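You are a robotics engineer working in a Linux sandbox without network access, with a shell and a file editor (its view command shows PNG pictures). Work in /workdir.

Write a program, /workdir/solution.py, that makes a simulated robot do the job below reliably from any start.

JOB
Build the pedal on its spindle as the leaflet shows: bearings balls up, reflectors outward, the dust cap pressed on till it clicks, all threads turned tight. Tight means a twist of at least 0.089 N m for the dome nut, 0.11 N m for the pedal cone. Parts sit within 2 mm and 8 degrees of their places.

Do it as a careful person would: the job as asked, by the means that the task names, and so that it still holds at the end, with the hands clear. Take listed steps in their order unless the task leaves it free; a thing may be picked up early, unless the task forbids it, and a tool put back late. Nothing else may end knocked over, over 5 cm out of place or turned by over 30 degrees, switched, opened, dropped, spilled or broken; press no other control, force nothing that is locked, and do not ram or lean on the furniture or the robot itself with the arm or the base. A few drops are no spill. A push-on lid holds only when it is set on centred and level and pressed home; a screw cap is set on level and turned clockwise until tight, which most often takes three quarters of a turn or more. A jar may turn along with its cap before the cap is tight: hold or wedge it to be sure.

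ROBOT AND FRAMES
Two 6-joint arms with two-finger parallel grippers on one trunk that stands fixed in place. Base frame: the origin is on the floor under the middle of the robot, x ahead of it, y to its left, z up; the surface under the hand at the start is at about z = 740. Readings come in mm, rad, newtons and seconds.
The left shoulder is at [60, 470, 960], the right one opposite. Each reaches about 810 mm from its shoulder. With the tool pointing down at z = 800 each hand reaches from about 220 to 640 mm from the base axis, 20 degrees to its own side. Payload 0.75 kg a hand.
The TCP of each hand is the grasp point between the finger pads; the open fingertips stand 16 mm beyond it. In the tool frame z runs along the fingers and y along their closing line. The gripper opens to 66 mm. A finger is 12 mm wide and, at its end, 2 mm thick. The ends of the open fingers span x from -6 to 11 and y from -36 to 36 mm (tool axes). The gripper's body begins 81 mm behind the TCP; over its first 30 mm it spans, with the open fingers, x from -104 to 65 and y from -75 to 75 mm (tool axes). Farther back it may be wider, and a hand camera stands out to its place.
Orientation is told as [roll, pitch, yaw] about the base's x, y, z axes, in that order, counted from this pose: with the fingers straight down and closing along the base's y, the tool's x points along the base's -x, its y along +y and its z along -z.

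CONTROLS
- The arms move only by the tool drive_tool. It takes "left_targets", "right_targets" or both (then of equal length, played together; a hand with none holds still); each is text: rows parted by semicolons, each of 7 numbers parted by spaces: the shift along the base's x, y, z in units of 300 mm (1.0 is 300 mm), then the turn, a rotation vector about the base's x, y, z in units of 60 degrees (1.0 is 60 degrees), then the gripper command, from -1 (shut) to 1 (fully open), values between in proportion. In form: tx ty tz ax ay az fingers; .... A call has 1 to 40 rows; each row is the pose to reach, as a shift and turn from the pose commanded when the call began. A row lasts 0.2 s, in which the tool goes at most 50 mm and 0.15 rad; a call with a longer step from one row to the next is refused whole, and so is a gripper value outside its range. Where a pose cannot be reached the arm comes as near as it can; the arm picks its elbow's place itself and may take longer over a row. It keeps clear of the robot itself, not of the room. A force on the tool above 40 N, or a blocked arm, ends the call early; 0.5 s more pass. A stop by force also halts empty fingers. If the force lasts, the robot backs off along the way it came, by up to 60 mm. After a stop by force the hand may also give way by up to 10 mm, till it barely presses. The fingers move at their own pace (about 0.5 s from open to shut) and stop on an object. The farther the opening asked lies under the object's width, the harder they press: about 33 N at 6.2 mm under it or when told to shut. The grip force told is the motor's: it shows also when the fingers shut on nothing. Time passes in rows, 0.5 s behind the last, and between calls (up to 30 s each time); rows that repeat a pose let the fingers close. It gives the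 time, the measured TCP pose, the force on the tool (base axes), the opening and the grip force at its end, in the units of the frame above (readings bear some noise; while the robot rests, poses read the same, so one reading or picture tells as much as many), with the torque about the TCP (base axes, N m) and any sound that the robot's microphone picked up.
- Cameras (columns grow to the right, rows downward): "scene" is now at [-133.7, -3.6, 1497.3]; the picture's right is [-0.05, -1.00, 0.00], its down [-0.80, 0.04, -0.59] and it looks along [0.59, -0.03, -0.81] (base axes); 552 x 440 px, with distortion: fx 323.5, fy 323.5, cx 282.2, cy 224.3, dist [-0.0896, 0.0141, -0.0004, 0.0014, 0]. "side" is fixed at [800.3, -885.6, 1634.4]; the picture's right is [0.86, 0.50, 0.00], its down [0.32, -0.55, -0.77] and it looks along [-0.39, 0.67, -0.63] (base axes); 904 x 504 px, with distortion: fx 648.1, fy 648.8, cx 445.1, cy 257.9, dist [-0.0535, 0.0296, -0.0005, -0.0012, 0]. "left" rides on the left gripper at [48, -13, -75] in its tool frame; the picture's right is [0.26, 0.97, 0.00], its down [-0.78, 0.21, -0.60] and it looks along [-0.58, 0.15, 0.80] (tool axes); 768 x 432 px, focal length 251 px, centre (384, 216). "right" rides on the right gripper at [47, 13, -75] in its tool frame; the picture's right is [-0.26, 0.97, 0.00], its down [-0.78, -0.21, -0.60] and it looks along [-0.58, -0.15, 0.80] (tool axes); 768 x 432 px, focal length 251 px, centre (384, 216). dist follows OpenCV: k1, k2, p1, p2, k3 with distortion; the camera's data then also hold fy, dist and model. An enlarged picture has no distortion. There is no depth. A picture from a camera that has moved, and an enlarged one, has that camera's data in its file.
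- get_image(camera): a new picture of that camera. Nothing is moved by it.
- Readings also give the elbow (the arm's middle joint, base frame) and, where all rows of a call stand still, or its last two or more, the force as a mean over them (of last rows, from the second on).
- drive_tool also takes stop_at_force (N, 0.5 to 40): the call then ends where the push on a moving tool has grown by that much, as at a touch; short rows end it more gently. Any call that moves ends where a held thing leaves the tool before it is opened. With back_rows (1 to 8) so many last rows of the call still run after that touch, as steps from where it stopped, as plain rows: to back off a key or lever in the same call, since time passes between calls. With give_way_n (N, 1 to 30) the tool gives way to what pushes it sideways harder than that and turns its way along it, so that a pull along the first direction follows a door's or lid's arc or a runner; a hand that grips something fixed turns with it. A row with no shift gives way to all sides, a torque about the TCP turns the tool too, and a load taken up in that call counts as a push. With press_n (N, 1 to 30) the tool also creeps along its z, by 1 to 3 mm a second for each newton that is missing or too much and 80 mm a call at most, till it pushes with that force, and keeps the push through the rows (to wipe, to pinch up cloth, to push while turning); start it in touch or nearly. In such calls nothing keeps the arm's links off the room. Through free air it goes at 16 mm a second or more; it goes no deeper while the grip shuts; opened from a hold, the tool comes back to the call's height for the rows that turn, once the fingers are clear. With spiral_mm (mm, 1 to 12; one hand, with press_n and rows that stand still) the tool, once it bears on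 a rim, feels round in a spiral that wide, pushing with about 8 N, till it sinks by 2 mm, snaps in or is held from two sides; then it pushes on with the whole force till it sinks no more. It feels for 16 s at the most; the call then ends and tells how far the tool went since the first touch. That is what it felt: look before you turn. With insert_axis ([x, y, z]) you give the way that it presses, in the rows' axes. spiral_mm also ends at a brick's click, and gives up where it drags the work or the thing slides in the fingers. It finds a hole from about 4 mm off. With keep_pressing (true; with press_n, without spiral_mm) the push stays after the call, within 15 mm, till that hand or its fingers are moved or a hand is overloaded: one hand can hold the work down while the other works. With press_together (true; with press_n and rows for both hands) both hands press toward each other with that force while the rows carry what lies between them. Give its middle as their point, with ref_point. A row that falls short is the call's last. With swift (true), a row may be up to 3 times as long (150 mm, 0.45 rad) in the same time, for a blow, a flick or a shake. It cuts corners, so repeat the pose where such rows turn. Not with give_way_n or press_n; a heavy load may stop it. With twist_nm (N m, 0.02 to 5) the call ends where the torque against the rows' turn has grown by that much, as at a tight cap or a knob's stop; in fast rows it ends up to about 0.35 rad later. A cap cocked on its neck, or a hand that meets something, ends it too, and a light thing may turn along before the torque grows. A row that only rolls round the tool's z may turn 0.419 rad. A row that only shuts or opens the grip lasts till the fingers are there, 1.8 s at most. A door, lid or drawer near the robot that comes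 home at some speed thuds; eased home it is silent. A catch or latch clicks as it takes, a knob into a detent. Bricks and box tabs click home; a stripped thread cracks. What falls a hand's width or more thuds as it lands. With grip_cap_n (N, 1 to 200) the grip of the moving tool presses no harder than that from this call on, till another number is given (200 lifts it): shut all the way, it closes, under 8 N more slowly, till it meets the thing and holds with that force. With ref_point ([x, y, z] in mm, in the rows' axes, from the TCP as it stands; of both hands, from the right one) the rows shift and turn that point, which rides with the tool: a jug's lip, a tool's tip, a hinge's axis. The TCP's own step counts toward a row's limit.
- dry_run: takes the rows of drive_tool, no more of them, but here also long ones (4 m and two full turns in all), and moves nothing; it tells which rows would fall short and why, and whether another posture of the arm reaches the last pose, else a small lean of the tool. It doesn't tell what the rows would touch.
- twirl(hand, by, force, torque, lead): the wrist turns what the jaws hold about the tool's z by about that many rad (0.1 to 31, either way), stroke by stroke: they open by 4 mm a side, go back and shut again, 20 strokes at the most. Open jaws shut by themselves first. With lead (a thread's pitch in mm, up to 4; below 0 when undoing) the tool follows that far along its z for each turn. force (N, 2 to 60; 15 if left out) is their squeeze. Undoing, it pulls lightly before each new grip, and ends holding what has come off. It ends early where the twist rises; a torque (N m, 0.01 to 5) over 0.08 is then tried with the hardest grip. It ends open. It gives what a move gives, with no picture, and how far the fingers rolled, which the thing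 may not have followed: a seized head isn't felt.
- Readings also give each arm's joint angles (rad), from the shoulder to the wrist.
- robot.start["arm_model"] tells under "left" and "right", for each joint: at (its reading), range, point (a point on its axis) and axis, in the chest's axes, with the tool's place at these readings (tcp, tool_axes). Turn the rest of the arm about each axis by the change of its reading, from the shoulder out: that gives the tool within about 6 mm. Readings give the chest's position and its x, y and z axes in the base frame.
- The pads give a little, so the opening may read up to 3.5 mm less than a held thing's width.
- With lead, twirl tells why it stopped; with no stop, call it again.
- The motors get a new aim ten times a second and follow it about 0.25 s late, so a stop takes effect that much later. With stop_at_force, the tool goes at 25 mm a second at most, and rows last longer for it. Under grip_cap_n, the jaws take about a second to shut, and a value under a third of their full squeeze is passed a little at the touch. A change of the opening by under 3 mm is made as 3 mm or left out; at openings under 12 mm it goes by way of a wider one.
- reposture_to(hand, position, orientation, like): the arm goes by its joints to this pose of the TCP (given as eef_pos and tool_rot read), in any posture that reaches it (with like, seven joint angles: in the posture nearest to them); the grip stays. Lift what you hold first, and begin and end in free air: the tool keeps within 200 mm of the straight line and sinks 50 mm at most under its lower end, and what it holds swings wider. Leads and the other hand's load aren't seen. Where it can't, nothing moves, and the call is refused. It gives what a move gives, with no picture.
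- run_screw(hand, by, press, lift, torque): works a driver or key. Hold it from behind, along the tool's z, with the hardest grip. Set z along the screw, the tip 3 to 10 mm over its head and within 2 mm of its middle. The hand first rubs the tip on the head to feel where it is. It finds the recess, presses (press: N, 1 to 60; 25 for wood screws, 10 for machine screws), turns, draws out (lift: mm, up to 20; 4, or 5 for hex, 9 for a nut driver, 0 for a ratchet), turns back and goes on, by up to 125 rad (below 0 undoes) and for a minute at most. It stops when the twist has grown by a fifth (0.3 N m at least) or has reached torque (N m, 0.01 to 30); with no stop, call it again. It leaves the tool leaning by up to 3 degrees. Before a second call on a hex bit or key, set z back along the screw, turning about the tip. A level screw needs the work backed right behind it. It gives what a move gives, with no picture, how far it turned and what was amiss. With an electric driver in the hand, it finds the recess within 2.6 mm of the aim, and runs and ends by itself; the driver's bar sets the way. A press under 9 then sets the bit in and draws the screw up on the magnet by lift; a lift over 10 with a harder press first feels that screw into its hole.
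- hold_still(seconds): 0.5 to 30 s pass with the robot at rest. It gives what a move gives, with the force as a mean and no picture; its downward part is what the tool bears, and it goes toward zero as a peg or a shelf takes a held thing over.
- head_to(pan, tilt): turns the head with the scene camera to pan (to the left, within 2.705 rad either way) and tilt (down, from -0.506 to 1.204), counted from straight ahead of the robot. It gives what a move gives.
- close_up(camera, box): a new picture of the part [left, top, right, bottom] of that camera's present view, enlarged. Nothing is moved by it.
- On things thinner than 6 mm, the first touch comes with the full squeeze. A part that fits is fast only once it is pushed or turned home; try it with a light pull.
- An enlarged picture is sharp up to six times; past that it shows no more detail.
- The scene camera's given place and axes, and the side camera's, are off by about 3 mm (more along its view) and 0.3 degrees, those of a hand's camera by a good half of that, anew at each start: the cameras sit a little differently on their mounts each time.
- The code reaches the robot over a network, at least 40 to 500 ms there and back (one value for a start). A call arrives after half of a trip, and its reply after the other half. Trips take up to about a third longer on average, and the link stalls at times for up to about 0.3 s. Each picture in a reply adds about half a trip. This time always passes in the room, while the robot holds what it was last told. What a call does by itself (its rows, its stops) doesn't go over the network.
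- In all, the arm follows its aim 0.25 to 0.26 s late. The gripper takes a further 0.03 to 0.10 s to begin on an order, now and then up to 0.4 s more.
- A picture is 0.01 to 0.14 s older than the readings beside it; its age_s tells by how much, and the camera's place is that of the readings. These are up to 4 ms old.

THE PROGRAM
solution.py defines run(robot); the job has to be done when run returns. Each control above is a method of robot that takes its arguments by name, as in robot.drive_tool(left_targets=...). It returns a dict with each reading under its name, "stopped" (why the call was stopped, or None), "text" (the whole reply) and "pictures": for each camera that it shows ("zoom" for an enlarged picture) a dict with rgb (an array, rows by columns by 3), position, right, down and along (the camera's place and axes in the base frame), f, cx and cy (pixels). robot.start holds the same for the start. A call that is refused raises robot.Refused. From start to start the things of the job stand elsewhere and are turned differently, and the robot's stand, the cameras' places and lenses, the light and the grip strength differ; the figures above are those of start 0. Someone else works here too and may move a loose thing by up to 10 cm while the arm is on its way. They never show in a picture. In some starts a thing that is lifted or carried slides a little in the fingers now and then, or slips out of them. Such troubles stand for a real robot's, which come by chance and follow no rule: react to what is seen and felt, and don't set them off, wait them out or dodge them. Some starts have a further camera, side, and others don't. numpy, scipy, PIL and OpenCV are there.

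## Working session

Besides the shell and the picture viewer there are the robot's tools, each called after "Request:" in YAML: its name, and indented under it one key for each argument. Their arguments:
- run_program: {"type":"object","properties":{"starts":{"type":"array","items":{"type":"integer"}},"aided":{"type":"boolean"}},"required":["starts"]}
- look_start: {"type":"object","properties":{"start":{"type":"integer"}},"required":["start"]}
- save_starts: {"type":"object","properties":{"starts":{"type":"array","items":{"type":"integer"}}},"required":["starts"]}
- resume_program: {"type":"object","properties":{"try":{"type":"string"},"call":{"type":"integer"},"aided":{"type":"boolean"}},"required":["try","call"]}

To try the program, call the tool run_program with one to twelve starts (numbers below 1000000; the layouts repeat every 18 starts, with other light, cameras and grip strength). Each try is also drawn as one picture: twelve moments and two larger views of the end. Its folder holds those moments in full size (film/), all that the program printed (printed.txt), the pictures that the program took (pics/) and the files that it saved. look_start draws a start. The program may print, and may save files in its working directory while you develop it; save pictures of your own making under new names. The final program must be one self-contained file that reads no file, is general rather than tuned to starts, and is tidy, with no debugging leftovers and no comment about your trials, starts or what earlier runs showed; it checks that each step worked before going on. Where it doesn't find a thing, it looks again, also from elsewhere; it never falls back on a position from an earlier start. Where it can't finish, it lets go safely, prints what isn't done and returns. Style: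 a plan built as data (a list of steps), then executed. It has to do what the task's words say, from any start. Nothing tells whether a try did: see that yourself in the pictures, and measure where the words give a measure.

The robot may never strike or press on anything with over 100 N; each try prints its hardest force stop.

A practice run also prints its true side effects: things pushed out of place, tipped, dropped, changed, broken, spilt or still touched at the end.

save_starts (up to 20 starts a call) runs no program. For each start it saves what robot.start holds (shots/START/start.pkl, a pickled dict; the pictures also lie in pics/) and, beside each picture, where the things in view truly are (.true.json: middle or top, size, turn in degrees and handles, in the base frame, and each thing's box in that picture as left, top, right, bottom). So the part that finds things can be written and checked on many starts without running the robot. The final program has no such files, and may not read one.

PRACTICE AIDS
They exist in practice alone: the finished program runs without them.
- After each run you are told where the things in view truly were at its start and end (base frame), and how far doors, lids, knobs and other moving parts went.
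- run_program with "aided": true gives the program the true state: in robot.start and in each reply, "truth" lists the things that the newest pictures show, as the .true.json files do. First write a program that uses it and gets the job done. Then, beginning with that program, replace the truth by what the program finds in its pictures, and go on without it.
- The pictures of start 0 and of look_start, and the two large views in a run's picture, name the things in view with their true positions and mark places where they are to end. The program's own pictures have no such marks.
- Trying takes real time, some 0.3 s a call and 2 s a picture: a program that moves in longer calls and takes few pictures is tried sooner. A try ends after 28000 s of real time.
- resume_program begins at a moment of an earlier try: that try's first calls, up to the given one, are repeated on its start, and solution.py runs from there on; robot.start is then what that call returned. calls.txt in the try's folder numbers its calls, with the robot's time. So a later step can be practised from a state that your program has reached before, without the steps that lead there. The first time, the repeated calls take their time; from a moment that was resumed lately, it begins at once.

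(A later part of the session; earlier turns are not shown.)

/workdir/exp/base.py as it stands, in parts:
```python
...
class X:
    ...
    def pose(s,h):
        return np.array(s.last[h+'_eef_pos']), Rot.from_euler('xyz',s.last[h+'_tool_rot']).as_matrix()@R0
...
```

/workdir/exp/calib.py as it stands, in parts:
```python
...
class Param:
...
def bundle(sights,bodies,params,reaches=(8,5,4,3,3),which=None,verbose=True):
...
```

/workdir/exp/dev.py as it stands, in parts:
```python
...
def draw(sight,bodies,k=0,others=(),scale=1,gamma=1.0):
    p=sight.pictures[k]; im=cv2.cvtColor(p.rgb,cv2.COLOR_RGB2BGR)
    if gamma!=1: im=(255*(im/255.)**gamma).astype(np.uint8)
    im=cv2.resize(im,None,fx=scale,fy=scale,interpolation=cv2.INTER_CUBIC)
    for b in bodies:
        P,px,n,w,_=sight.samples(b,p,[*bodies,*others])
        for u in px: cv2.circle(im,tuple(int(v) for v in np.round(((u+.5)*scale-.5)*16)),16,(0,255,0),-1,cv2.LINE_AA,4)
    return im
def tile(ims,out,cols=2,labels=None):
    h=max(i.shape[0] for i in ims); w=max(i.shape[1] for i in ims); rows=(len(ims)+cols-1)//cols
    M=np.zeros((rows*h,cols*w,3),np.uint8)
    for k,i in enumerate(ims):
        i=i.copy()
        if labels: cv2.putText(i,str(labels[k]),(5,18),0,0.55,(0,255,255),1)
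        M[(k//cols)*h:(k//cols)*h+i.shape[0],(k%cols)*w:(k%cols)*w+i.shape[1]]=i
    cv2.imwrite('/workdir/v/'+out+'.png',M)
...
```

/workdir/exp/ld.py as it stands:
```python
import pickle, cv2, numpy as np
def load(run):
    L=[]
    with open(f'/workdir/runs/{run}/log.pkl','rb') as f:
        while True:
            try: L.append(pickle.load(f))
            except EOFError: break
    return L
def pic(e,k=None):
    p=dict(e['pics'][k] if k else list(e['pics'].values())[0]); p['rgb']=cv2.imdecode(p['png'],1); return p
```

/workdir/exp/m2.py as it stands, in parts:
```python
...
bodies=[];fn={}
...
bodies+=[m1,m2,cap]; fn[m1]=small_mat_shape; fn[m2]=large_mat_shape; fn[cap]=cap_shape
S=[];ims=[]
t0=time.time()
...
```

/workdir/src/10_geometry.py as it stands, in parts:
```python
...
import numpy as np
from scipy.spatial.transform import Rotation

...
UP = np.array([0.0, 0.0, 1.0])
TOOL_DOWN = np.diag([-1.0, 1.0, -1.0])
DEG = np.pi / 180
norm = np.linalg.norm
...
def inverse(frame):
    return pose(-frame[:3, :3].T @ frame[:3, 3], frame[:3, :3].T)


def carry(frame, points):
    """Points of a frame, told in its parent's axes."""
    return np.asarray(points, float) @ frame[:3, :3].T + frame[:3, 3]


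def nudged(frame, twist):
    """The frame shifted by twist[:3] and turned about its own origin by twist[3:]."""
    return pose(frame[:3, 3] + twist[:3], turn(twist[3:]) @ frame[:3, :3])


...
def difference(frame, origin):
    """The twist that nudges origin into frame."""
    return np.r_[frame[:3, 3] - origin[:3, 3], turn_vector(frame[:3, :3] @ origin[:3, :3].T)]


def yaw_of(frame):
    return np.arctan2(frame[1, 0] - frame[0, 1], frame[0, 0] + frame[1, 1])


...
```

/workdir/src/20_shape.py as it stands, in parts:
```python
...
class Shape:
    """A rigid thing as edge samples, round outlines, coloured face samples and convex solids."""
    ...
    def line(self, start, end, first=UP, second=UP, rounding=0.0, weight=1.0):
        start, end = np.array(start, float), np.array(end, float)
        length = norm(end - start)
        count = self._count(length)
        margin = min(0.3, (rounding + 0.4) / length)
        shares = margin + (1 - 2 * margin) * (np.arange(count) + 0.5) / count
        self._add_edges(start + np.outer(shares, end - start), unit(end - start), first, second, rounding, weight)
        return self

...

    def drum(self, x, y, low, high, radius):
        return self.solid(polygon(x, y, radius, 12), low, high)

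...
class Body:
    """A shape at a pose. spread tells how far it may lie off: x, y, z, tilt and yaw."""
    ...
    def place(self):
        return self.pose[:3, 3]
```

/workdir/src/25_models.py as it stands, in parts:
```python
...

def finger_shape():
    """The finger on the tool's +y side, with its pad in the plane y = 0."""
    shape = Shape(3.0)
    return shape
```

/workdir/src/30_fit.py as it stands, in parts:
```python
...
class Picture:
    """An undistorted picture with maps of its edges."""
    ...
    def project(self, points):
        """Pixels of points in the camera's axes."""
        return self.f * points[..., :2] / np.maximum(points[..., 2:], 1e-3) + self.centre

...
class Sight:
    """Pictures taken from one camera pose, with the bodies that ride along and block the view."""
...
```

View /workdir/v/a.png

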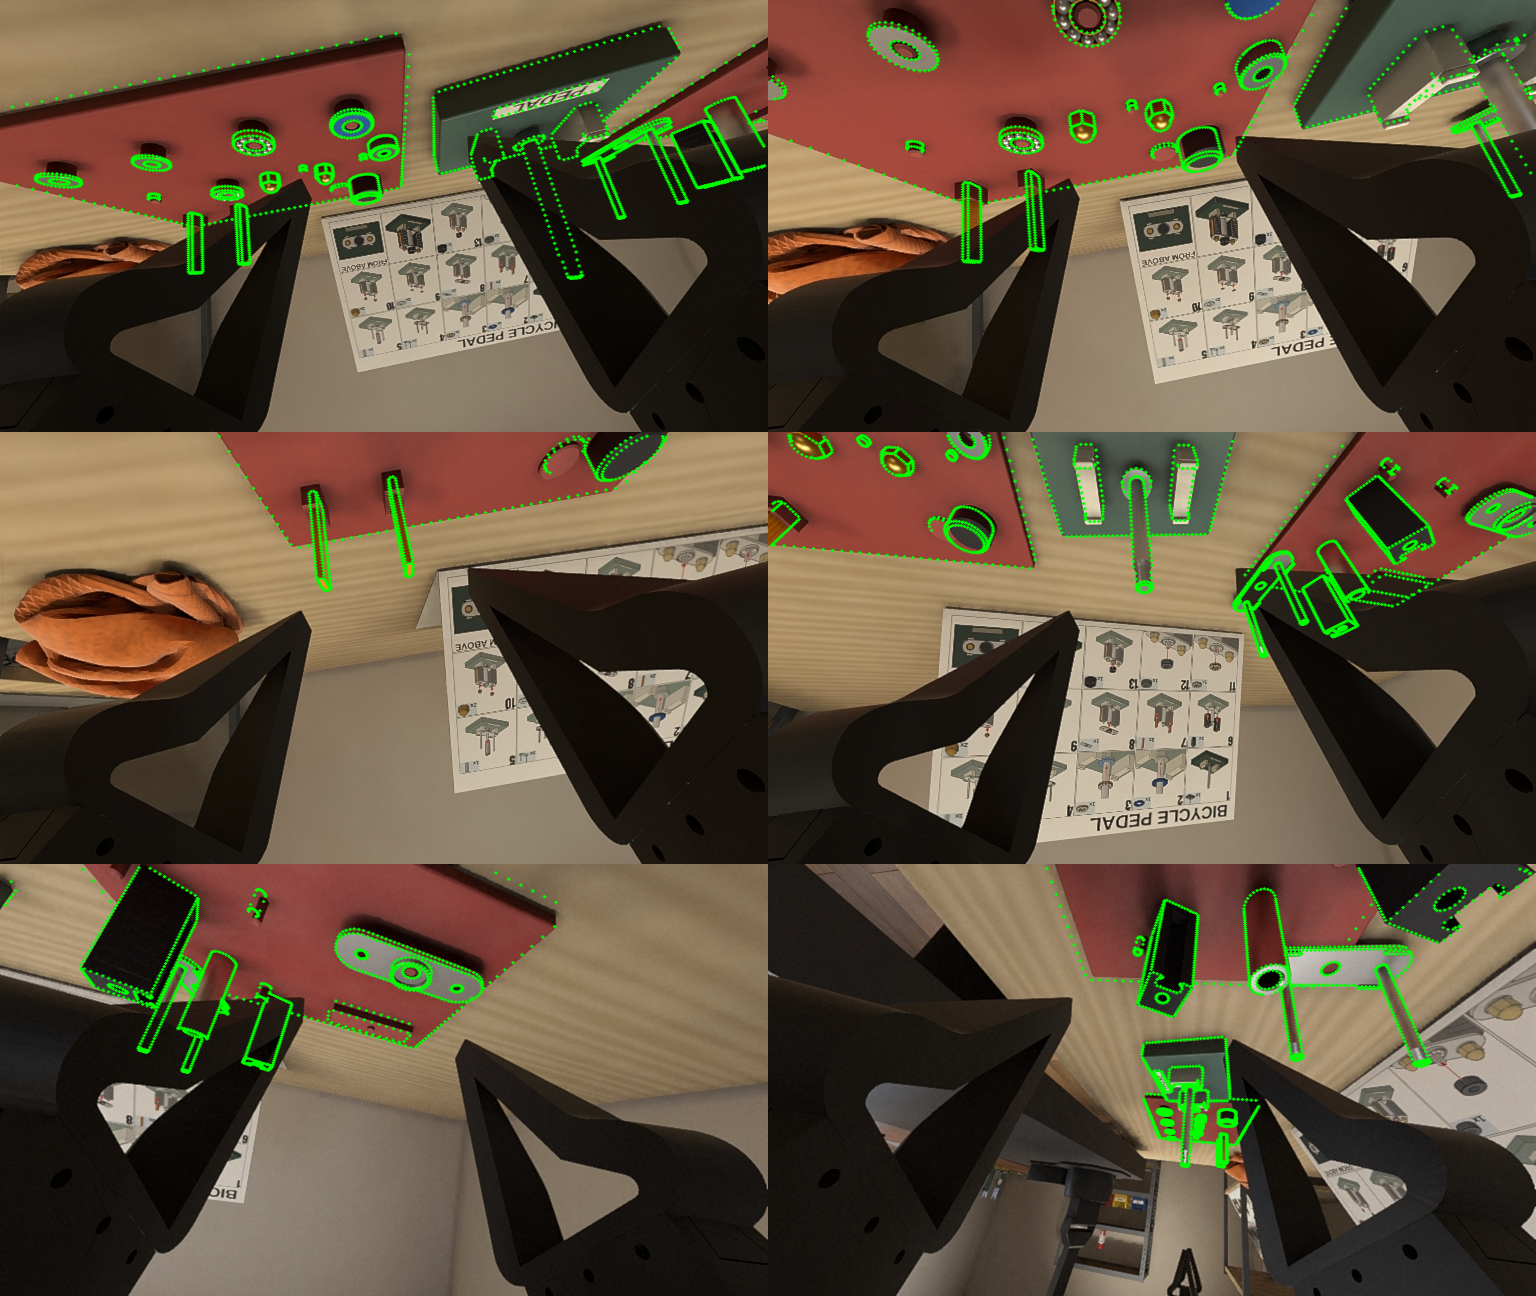

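```bash
cd /workdir/exp; cat > m3.py <<'E'
from dev import *
def toolpose(st,h): return pose(st[h+'_eef_pos'],Rotation.from_euler('xyz',st[h+'_tool_rot']).as_matrix()@TOOL_DOWN)
for h in('left','right'):
    M=[]
    for s in range(18):
        st=pickle.load(open(f'/workdir/shots/{s}/start.pkl','rb'))
        M.append(inverse(toolpose(st,h))@Picture(st['pictures'][h]).told)
    D=np.array([difference(m,M[0]) for m in M]); m=nudged(M[0],D.mean(0)); print(h,m.round(4).tolist(),D.std(0)*[1,1,1,57,57,57])
    if h=='right': MR=m
ims=[]
for s in (0,3,6,8):
    st=pickle.load(open(f'/workdir/shots/{s}/start.pkl','rb'))
    i=st['pictures']['right']['rgb'][120:220,270:520,::-1]
    ims.append(cv2.resize((255*(i/255)**.6).astype(np.uint8),None,fx=3,fy=3,interpolation=cv2.INTER_CUBIC))
L=load('005_start0')
for e in L:
    if e['n'] in(198,200): ims.append((255*(pic(e)['rgb'][...,::-1]/255)**.5).astype(np.uint8)); p=Picture(pic(e))
tile(ims,'a')
for y,pix in((33,[(469,138),(470,162),(600,398),(628,412)]),(-33,[(303,179),(311,197),(266,424)])):
    r=p.ray(pix)@MR[:3,:3].T; print(MR[:3,3]+r*((y-MR[1,3])/r[:,1:2]))
E
python3 m3.py
```

```text
left [[0.2559, -0.7759, -0.5766, 46.821], [0.9667, 0.2053, 0.1527, -12.9257], [-0.0001, -0.5965, 0.8026, -75.7129], [0.0, 0.0, 0.0, 1.0]] [0.2  0.19 0.19 0.05 0.05 0.07]
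right [[-0.2559, -0.7759, -0.5766, 47.4625], [0.9667, -0.2053, -0.1527, 12.1135], [0.0001, -0.5965, 0.8026, -74.6591], [0.0, 0.0, 0.0, 1.0]] [0.19 0.12 0.17 0.05 0.07 0.06]
[[ 10.54  33.    11.78]
 [  0.87  33.    12.56]
 [ -6.05  33.   -60.11]
 [ -0.21  33.   -63.46]]
[[  8.07 -33.    17.77]
 [ -0.33 -33.    16.72]
 [-16.32 -33.   -56.81]]
```

View /workdir/v/a.png

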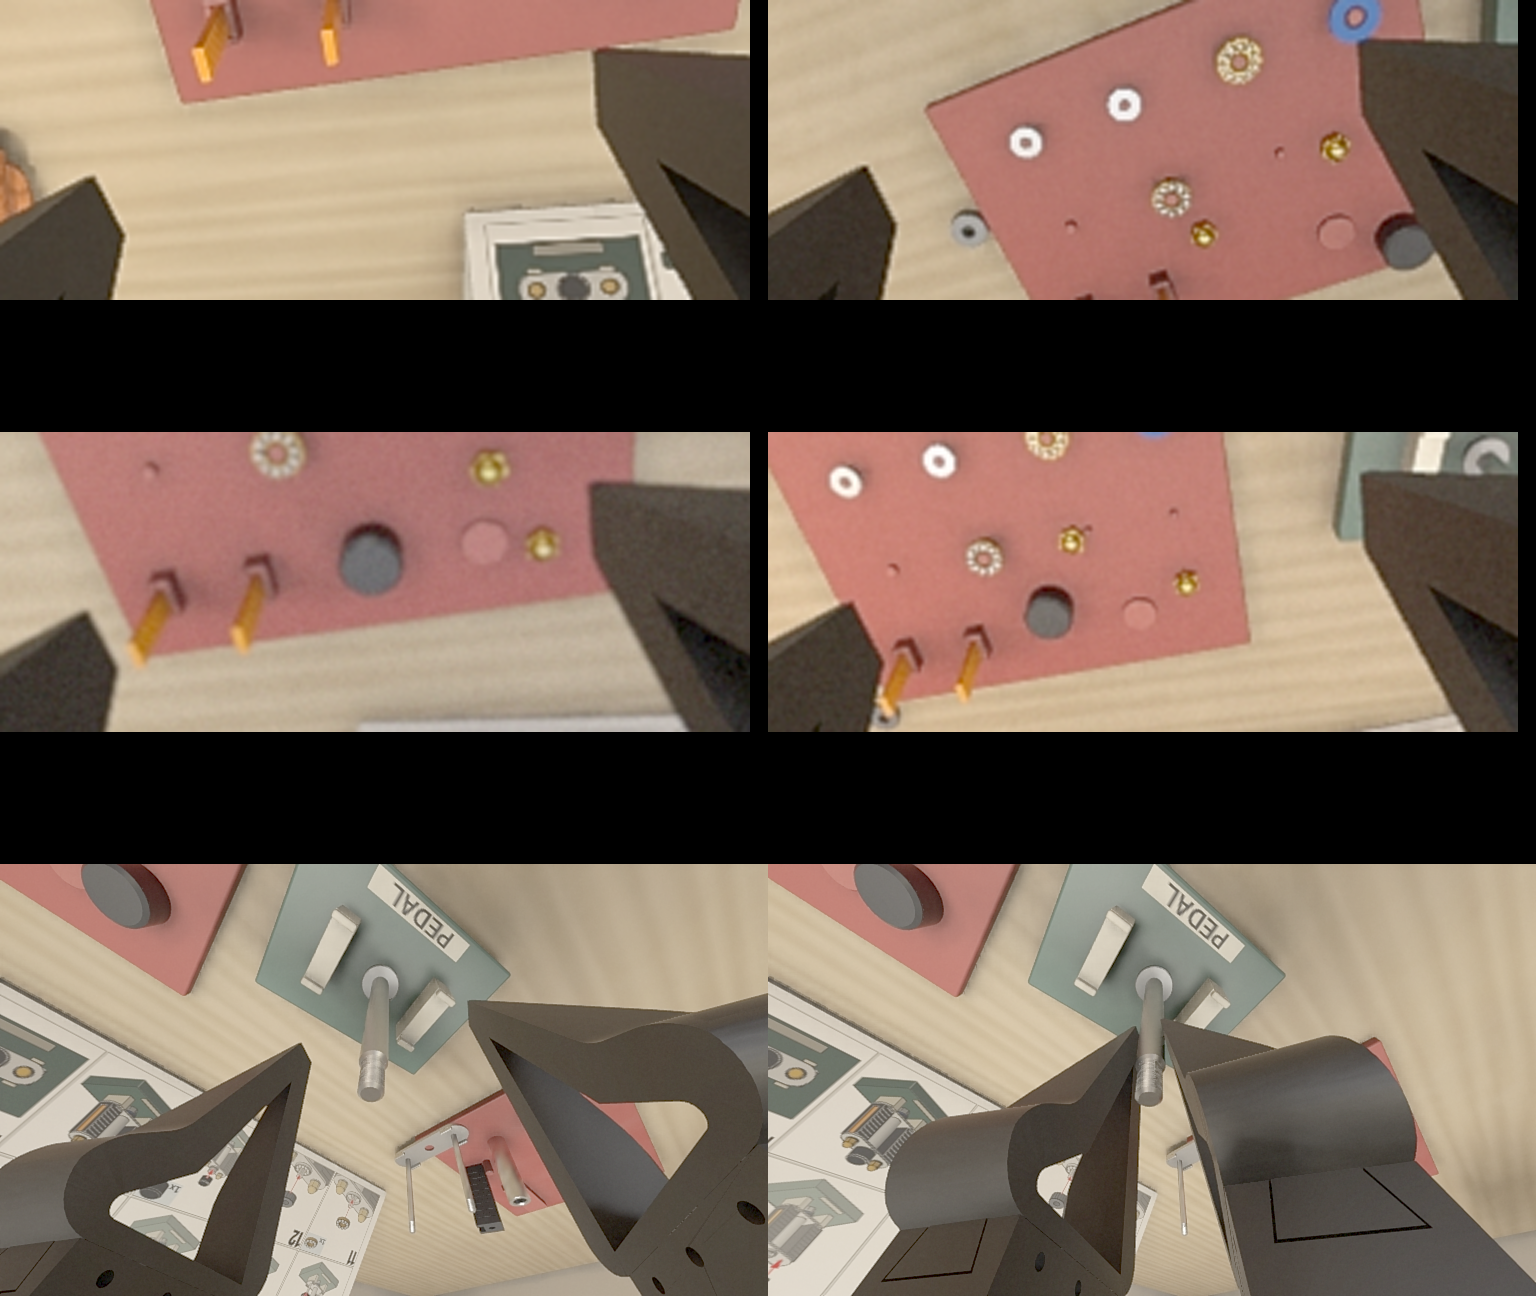

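```bash
cd /workdir/exp; cat > m4.py <<'E'
from dev import *
MR=np.array([[-0.2559, -0.7759, -0.5766, 47.4625], [0.9667, -0.2053, -0.1527, 11.15], [0.0001, -0.5965, 0.8026, -74.6591], [0.0, 0.0, 0.0, 1.0]])
L=load('005_start0'); P={e['n']:Picture(pic(e)) for e in L if e['n'] in(198,200)}
ims=[]
for n,y in((198,33),(198,-33),(200,-5)):
    g=np.mgrid[-80:25:1/6,-25:50:1/6]; X=np.dstack([g[1],0*g[0]+y,g[0]])
    im=cv2.remap(P[n].rgb[...,::-1],P[n].project(carry(inverse(MR),X)).astype(np.float32),None,cv2.INTER_CUBIC); im=(255*(im/255)**.5).astype(np.uint8)
    for z in range(-80,25,10): cv2.line(im,(0,(z+80)*6),(450,(z+80)*6),(0,255,0)); cv2.putText(im,str(z),(0,(z+80)*6),0,.4,(0,0,255))
    for x in range(-20,50,10): cv2.line(im,((x+25)*6,0),((x+25)*6,630),(0,255,0)); cv2.putText(im,str(x),((x+25)*6,625),0,.4,(0,0,255))
    ims.append(im)
tile(ims,'a',3)
def tri(u1,u2,dy):
    r1=P[198].ray(u1)@MR[:3,:3].T; r2=P[198].ray(u2)@MR[:3,:3].T
    t=np.linalg.lstsq(np.c_[r1,-r2],[0,dy,0],rcond=None)[0]; return MR[:3,3]+t[0]*r1
print(tri((110,1196-864),(1037-768,1194-864),-28),tri((198,1260-864),(1083-768,1244-864),-28))
E
python3 m4.py
```

```text
[ 22.07 -39.33 -54.27] [ -4.94 -45.32 -53.87]
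```

View /workdir/v/a.png

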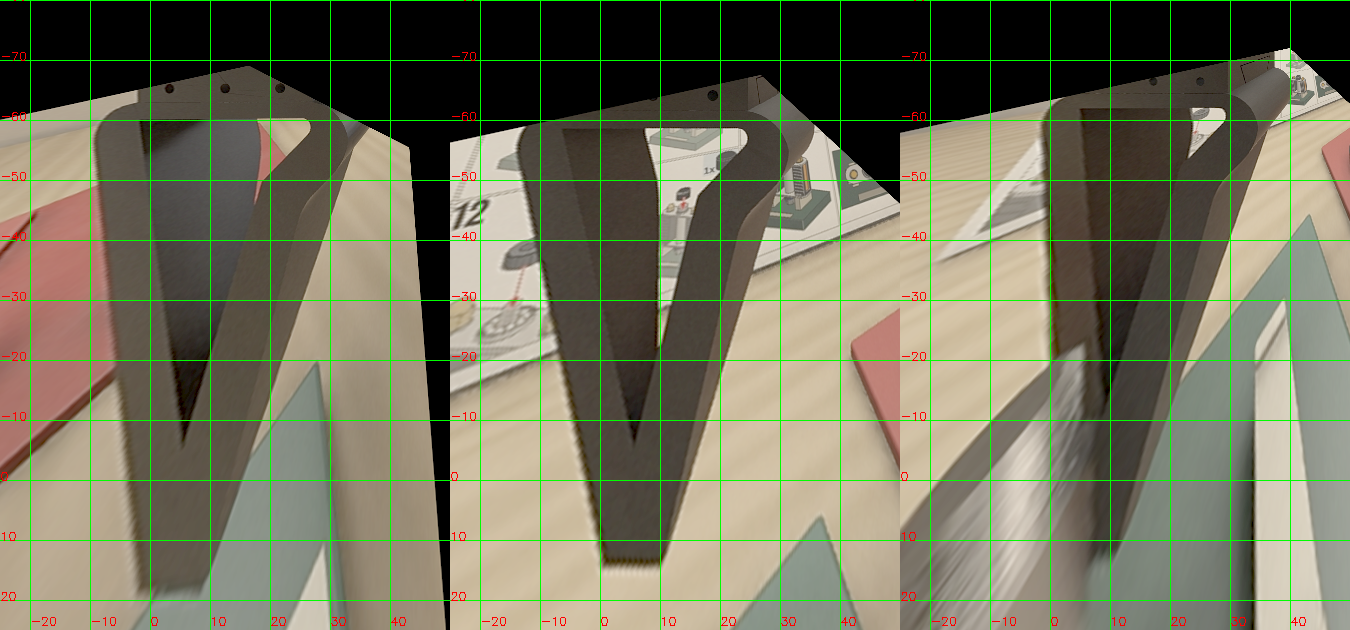

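```bash
cd /workdir; python3 - <<'E'
import re
s=open('src/20_shape.py').read()
s=s.replace('''        length = norm(end - start)
        count''','''        length = max(norm(end - start), 1e-6)
        count''')
s=s.replace('''    def drum(self''','''    def hull(self, points):
        self.solids.append(np.unique(ConvexHull(points).equations.round(6), axis=0) * [1, 1, 1, -1])
        self.corners = np.vstack([self.corners, points])
        return self

    def drum(self''')
open('src/20_shape.py','w').write(s)
s=open('src/10_geometry.py').read()
s=s.replace("from scipy.spatial.transform","from scipy.spatial import ConvexHull\nfrom scipy.spatial.transform")
open('src/10_geometry.py','w').write(s)
s=open('src/25_models.py').read()
s=s[:s.index('def finger_shape')]+'''def finger_shape(side=1, tip=(-1.2, 8.5, 0.0, 1.5, 16.0), back=(-11.0, 3.0), front=(22.0, 3.0, 20.0)):
    """One finger in the tool's axes, as it stands when the gripper is shut."""
    def spots(*rows):
        return np.array(rows, float) * [1, side, 1]

    x0, x1, y0, y1, z = tip
    end = spots((x0, y0, z), (x1, y0, z), (x1, y1, z), (x0, y1, z))
    knee = spots((*back, -43), (*front[:2], -43), (front[0], front[2], -43), (back[0], front[2], -43))
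    root = spots(*itertools.product((-12, 30), (3, 24), (-53, -82)))
    inward, outward = spots((0, -1, 0), (0, 0.95, 0.3))
    shape = Shape(1.5).hull(np.vstack([end, knee])).hull(np.vstack([knee, root]))
    shape.line(end[0], end[1], inward, UP, weight=3).line(end[0], knee[0], inward, (-0.99, 0, 0.16))
    return shape.line(end[2], knee[2], outward, (0.97, 0, 0.22)).line(end[1], knee[1], inward, (0.97, 0, 0.22), weight=0.2)


'''
open('src/25_models.py','w').write(s)
E
cat >> exp/dev.py <<'E'
MOUNT={'left':np.array([[0.2559, -0.7759, -0.5766, 46.821], [0.9667, 0.2053, 0.1527, -12.9257], [-0.0001, -0.5965, 0.8026, -75.7129], [0.0, 0.0, 0.0, 1.0]]),
'right':np.array([[-0.2559, -0.7759, -0.5766, 47.4625], [0.9667, -0.2053, -0.1527, 12.1135], [0.0001, -0.5965, 0.8026, -74.6591], [0.0, 0.0, 0.0, 1.0]])}
def toolpose(st,h): return pose(st[h+'_eef_pos'],Rotation.from_euler('xyz',st[h+'_tool_rot']).as_matrix()@TOOL_DOWN)
_FS={s:finger_shape(s) for s in(1,-1)}
def riders(h,gap,M=None): return [Body(_FS[s],inverse(MOUNT[h] if M is None else M)@pose((0,s*gap/2,0))) for s in(1,-1)]
E
cd exp; python3 - <<'E'
s=open('m2.py').read()
s=s[:s.index('S=[];ims')]+'''
poses=pickle.load(open('/workdir/exp/m2.pkl','rb')); S=[]
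for e,z in zip(L,L[1:]):
    if e['call']=='get_image':
        h=e['kw']['camera']; s=Sight([Picture(pic(e)),Picture(pic(z))],poses[len(S)],(3,3,3,2,2),riders(h,65)); s.n=e['n']; s.hand=h; S.append(s)
        for p in s.pictures: p.light=None
FIX={jig_shape:('length',('tip',2)),barrel_shape:('height',),block_shape:('height',),reflector_shape:('height',),studded_plate_shape:('offset',),outer_plate_shape:()}
PR={f:Param(f,FIX.get(f,()),3) for f in set(fn.values())}
for b in bodies:
    b.spread=(1,1,0.01 if b.place[2]<750 else 1,0,2)
for b in(m1,m2,cap): b.spread=(4,4,0.5,0,2)
for b in bodies:
    if b.place[2]==749: b.spread=b.spread[:2]+(0.5,0,2)
params={b:PR[fn[b]] for b in bodies}
def which(s): return [b for b in bodies if norm(b.place-s.pose[:3,3])<330 or b in (m1,m2,bodies[0])]
bundle(S,bodies,params,reaches=(16,12,10,8,6,5,4,3,3),which=which)
for b in bodies: print(b.name,b.place,carry(inverse((m1 if b.place[1]<-100 else m2).pose),b.place),round(yaw_of(b.pose)/DEG,1))
pickle.dump(([s.pose for s in S],[b.pose for b in bodies]),open('/workdir/exp/m5.pkl','wb'))
tile([draw(S[k],bodies,1,gamma=.7) for k in (3,7,19,21,23,27,11,32)],'a')
'''
open('m5.py','w').write(s)
E
time python3 m5.py
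```

```text
jig_shape width=96.01(0.17) height=21.63(0.19) label0=-38.98(0.09) label1=62.49(0.37) label2=11.32(0.14) cradle0=32.02(0.07) cradle1=12.10(0.13) cradle2=40.23(0.21) bed=42.10(0.27) lip0=3.55(0.19) lip1=46.66(0.27) collar0=10.61(0.06) collar1=33.50(0.24) shaft0=4.95(0.05) shaft1=115.00(3.00) tip0=3.99(0.08) tip1=2.92(0.07)
seal_shape radius=11.99(0.03) hole=5.31(0.04) height=2.35(0.11) bevel=0.02(0.05)
bearing_shape radius=10.43(0.03) hole=5.18(0.03) cage=3.67(0.10) inner=6.00(3.00)
studded_plate_shape straight=31.89(0.09) radius=15.78(0.04) thickness=0.45(0.22) hole=5.26(0.05) stud=2.93(0.02) face=1.98(0.06) height=78.20(0.26) tab0=32.09(0.25) tab1=13.10(0.08) tab2=14.36(0.49) tab3=0.01(0.16) tab4=4.05(0.30)
barrel_shape radius=8.94(0.03) hole=5.50(3.00) bevel=0.42(0.28) mouth=0.80(3.00)
block_shape back=-11.00(0.07) front=13.86(0.07) width=23.96(0.07) hole=3.34(0.04) slot0=7.07(0.08) slot1=13.97(0.10) slot2=14.09(0.16) mouth=9.60(0.18)
reflector_shape thickness=3.83(0.04) width=12.65(0.07)
outer_plate_shape straight=31.75(0.18) radius=15.77(0.09) thickness=2.89(0.20) hole=5.24(0.11) offset=31.97(0.15) eye=3.21(0.08) cup0=11.81(0.14) cup1=11.62(0.17) cup2=5.38(0.29)
washer_shape radius=7.96(0.04) hole=3.39(0.05) height=0.18(0.16)
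nut_shape corner=7.58(0.04) hexagon=7.89(0.10) dome=6.22(0.10) centre=7.55(0.23)
cone_shape radius=10.67(0.03) face=10.32(0.04) hole=4.28(0.03) height=9.57(0.09) bevel=0.67(0.06)
small_mat_shape length=249.46(0.40) width=189.46(0.34) nut10=-91.90(0.18) nut11=-2.72(0.18) nut20=-41.85(0.16) nut21=-2.75(0.21) cone0=80.27(0.31) cone1=-2.93(0.22) cap0=-59.91(0.18) cap1=57.30(0.23) nut_peg0=2.52(0.05) nut_peg1=5.14(0.19) cone_peg0=3.65(0.13) cone_peg1=5.98(0.65) cap_peg0=10.99(0.10) cap_peg1=3.87(0.31)
large_mat_shape length=249.03(0.48) width=189.40(0.33) block10=27.86(0.29) block11=-43.94(0.27) block20=90.95(0.33) block21=-48.11(0.22) barrel0=39.82(0.26) barrel1=55.19(0.31) block_peg0=0.00(0.11) block_peg1=14.85(0.82) barrel_peg0=4.50(0.12) barrel_peg1=15.54(0.64) stand0=-62.08(0.58) stand1=55.08(0.45) stand2=79.55(1.05) stand3=25.74(0.62) stand4=7.67(0.54)
cap_shape radius=14.74(0.04) face=12.76(0.05) side=16.95(0.11) height=19.04(0.11)
pedal spindle [370.88 -68.35 740.  ] [279.44  -1.94  -8.58] -86.5
blue seal [ 312.88 -187.99  757.18] [-91.84 -61.95   8.42] -95.0
pedal bearing [ 308.04 -244.83  757.02] [-34.8  -61.9    8.26] -95.0
studded end plate [484.23  87.04 750.89] [108.99  87.18   2.31] -6.8
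pedal barrel [431.86 136.5  748.87] [67.82 28.07  0.29] 151.0
rubber tread block [377.31 130.65 748.76] [ 81.67 -25.01   0.17] 58.3
amber reflector [ 417.65 -334.33  748.88] [45.01 54.96  0.12] -94.9
rubber tread block [482.62 164.33 748.46] [32.79 74.16 -0.13] -26.4
amber reflector [ 413.57 -382.05  748.82] [92.89 54.97  0.06] -95.0
outer end plate [379.57 279.85 758.55] [-66.22 -44.84   9.96] -98.4
pedal washer [ 302.97 -304.63  759.23] [ 25.22 -61.84  10.47] -95.0
pedal washer [ 298.13 -359.47  759.01] [ 80.27 -61.97  10.25] -95.0
pedal bearing [ 362.07 -304.49  757.08] [20.02 -2.97  8.32] -95.0
dome nut [ 368.96 -272.09  749.11] [-12.85   1.13   0.35] -50.4
dome nut [ 376.89 -227.58  749.07] [-57.87   5.22   0.31] 179.9
pedal cone [ 358.28 -174.82  748.42] [-108.85  -17.84   -0.34] 104.0
m1 [ 366.74 -284.79  748.76] [0. 0. 0.] -94.9
m2 [414.12 207.72 748.58] [0. 0. 0.] -98.5
cap [ 421.39 -200.27  748.95] [-88.89  47.21   0.19] -95.0
real	0m28.582s
user	0m27.694s
sys	0m1.040s
```

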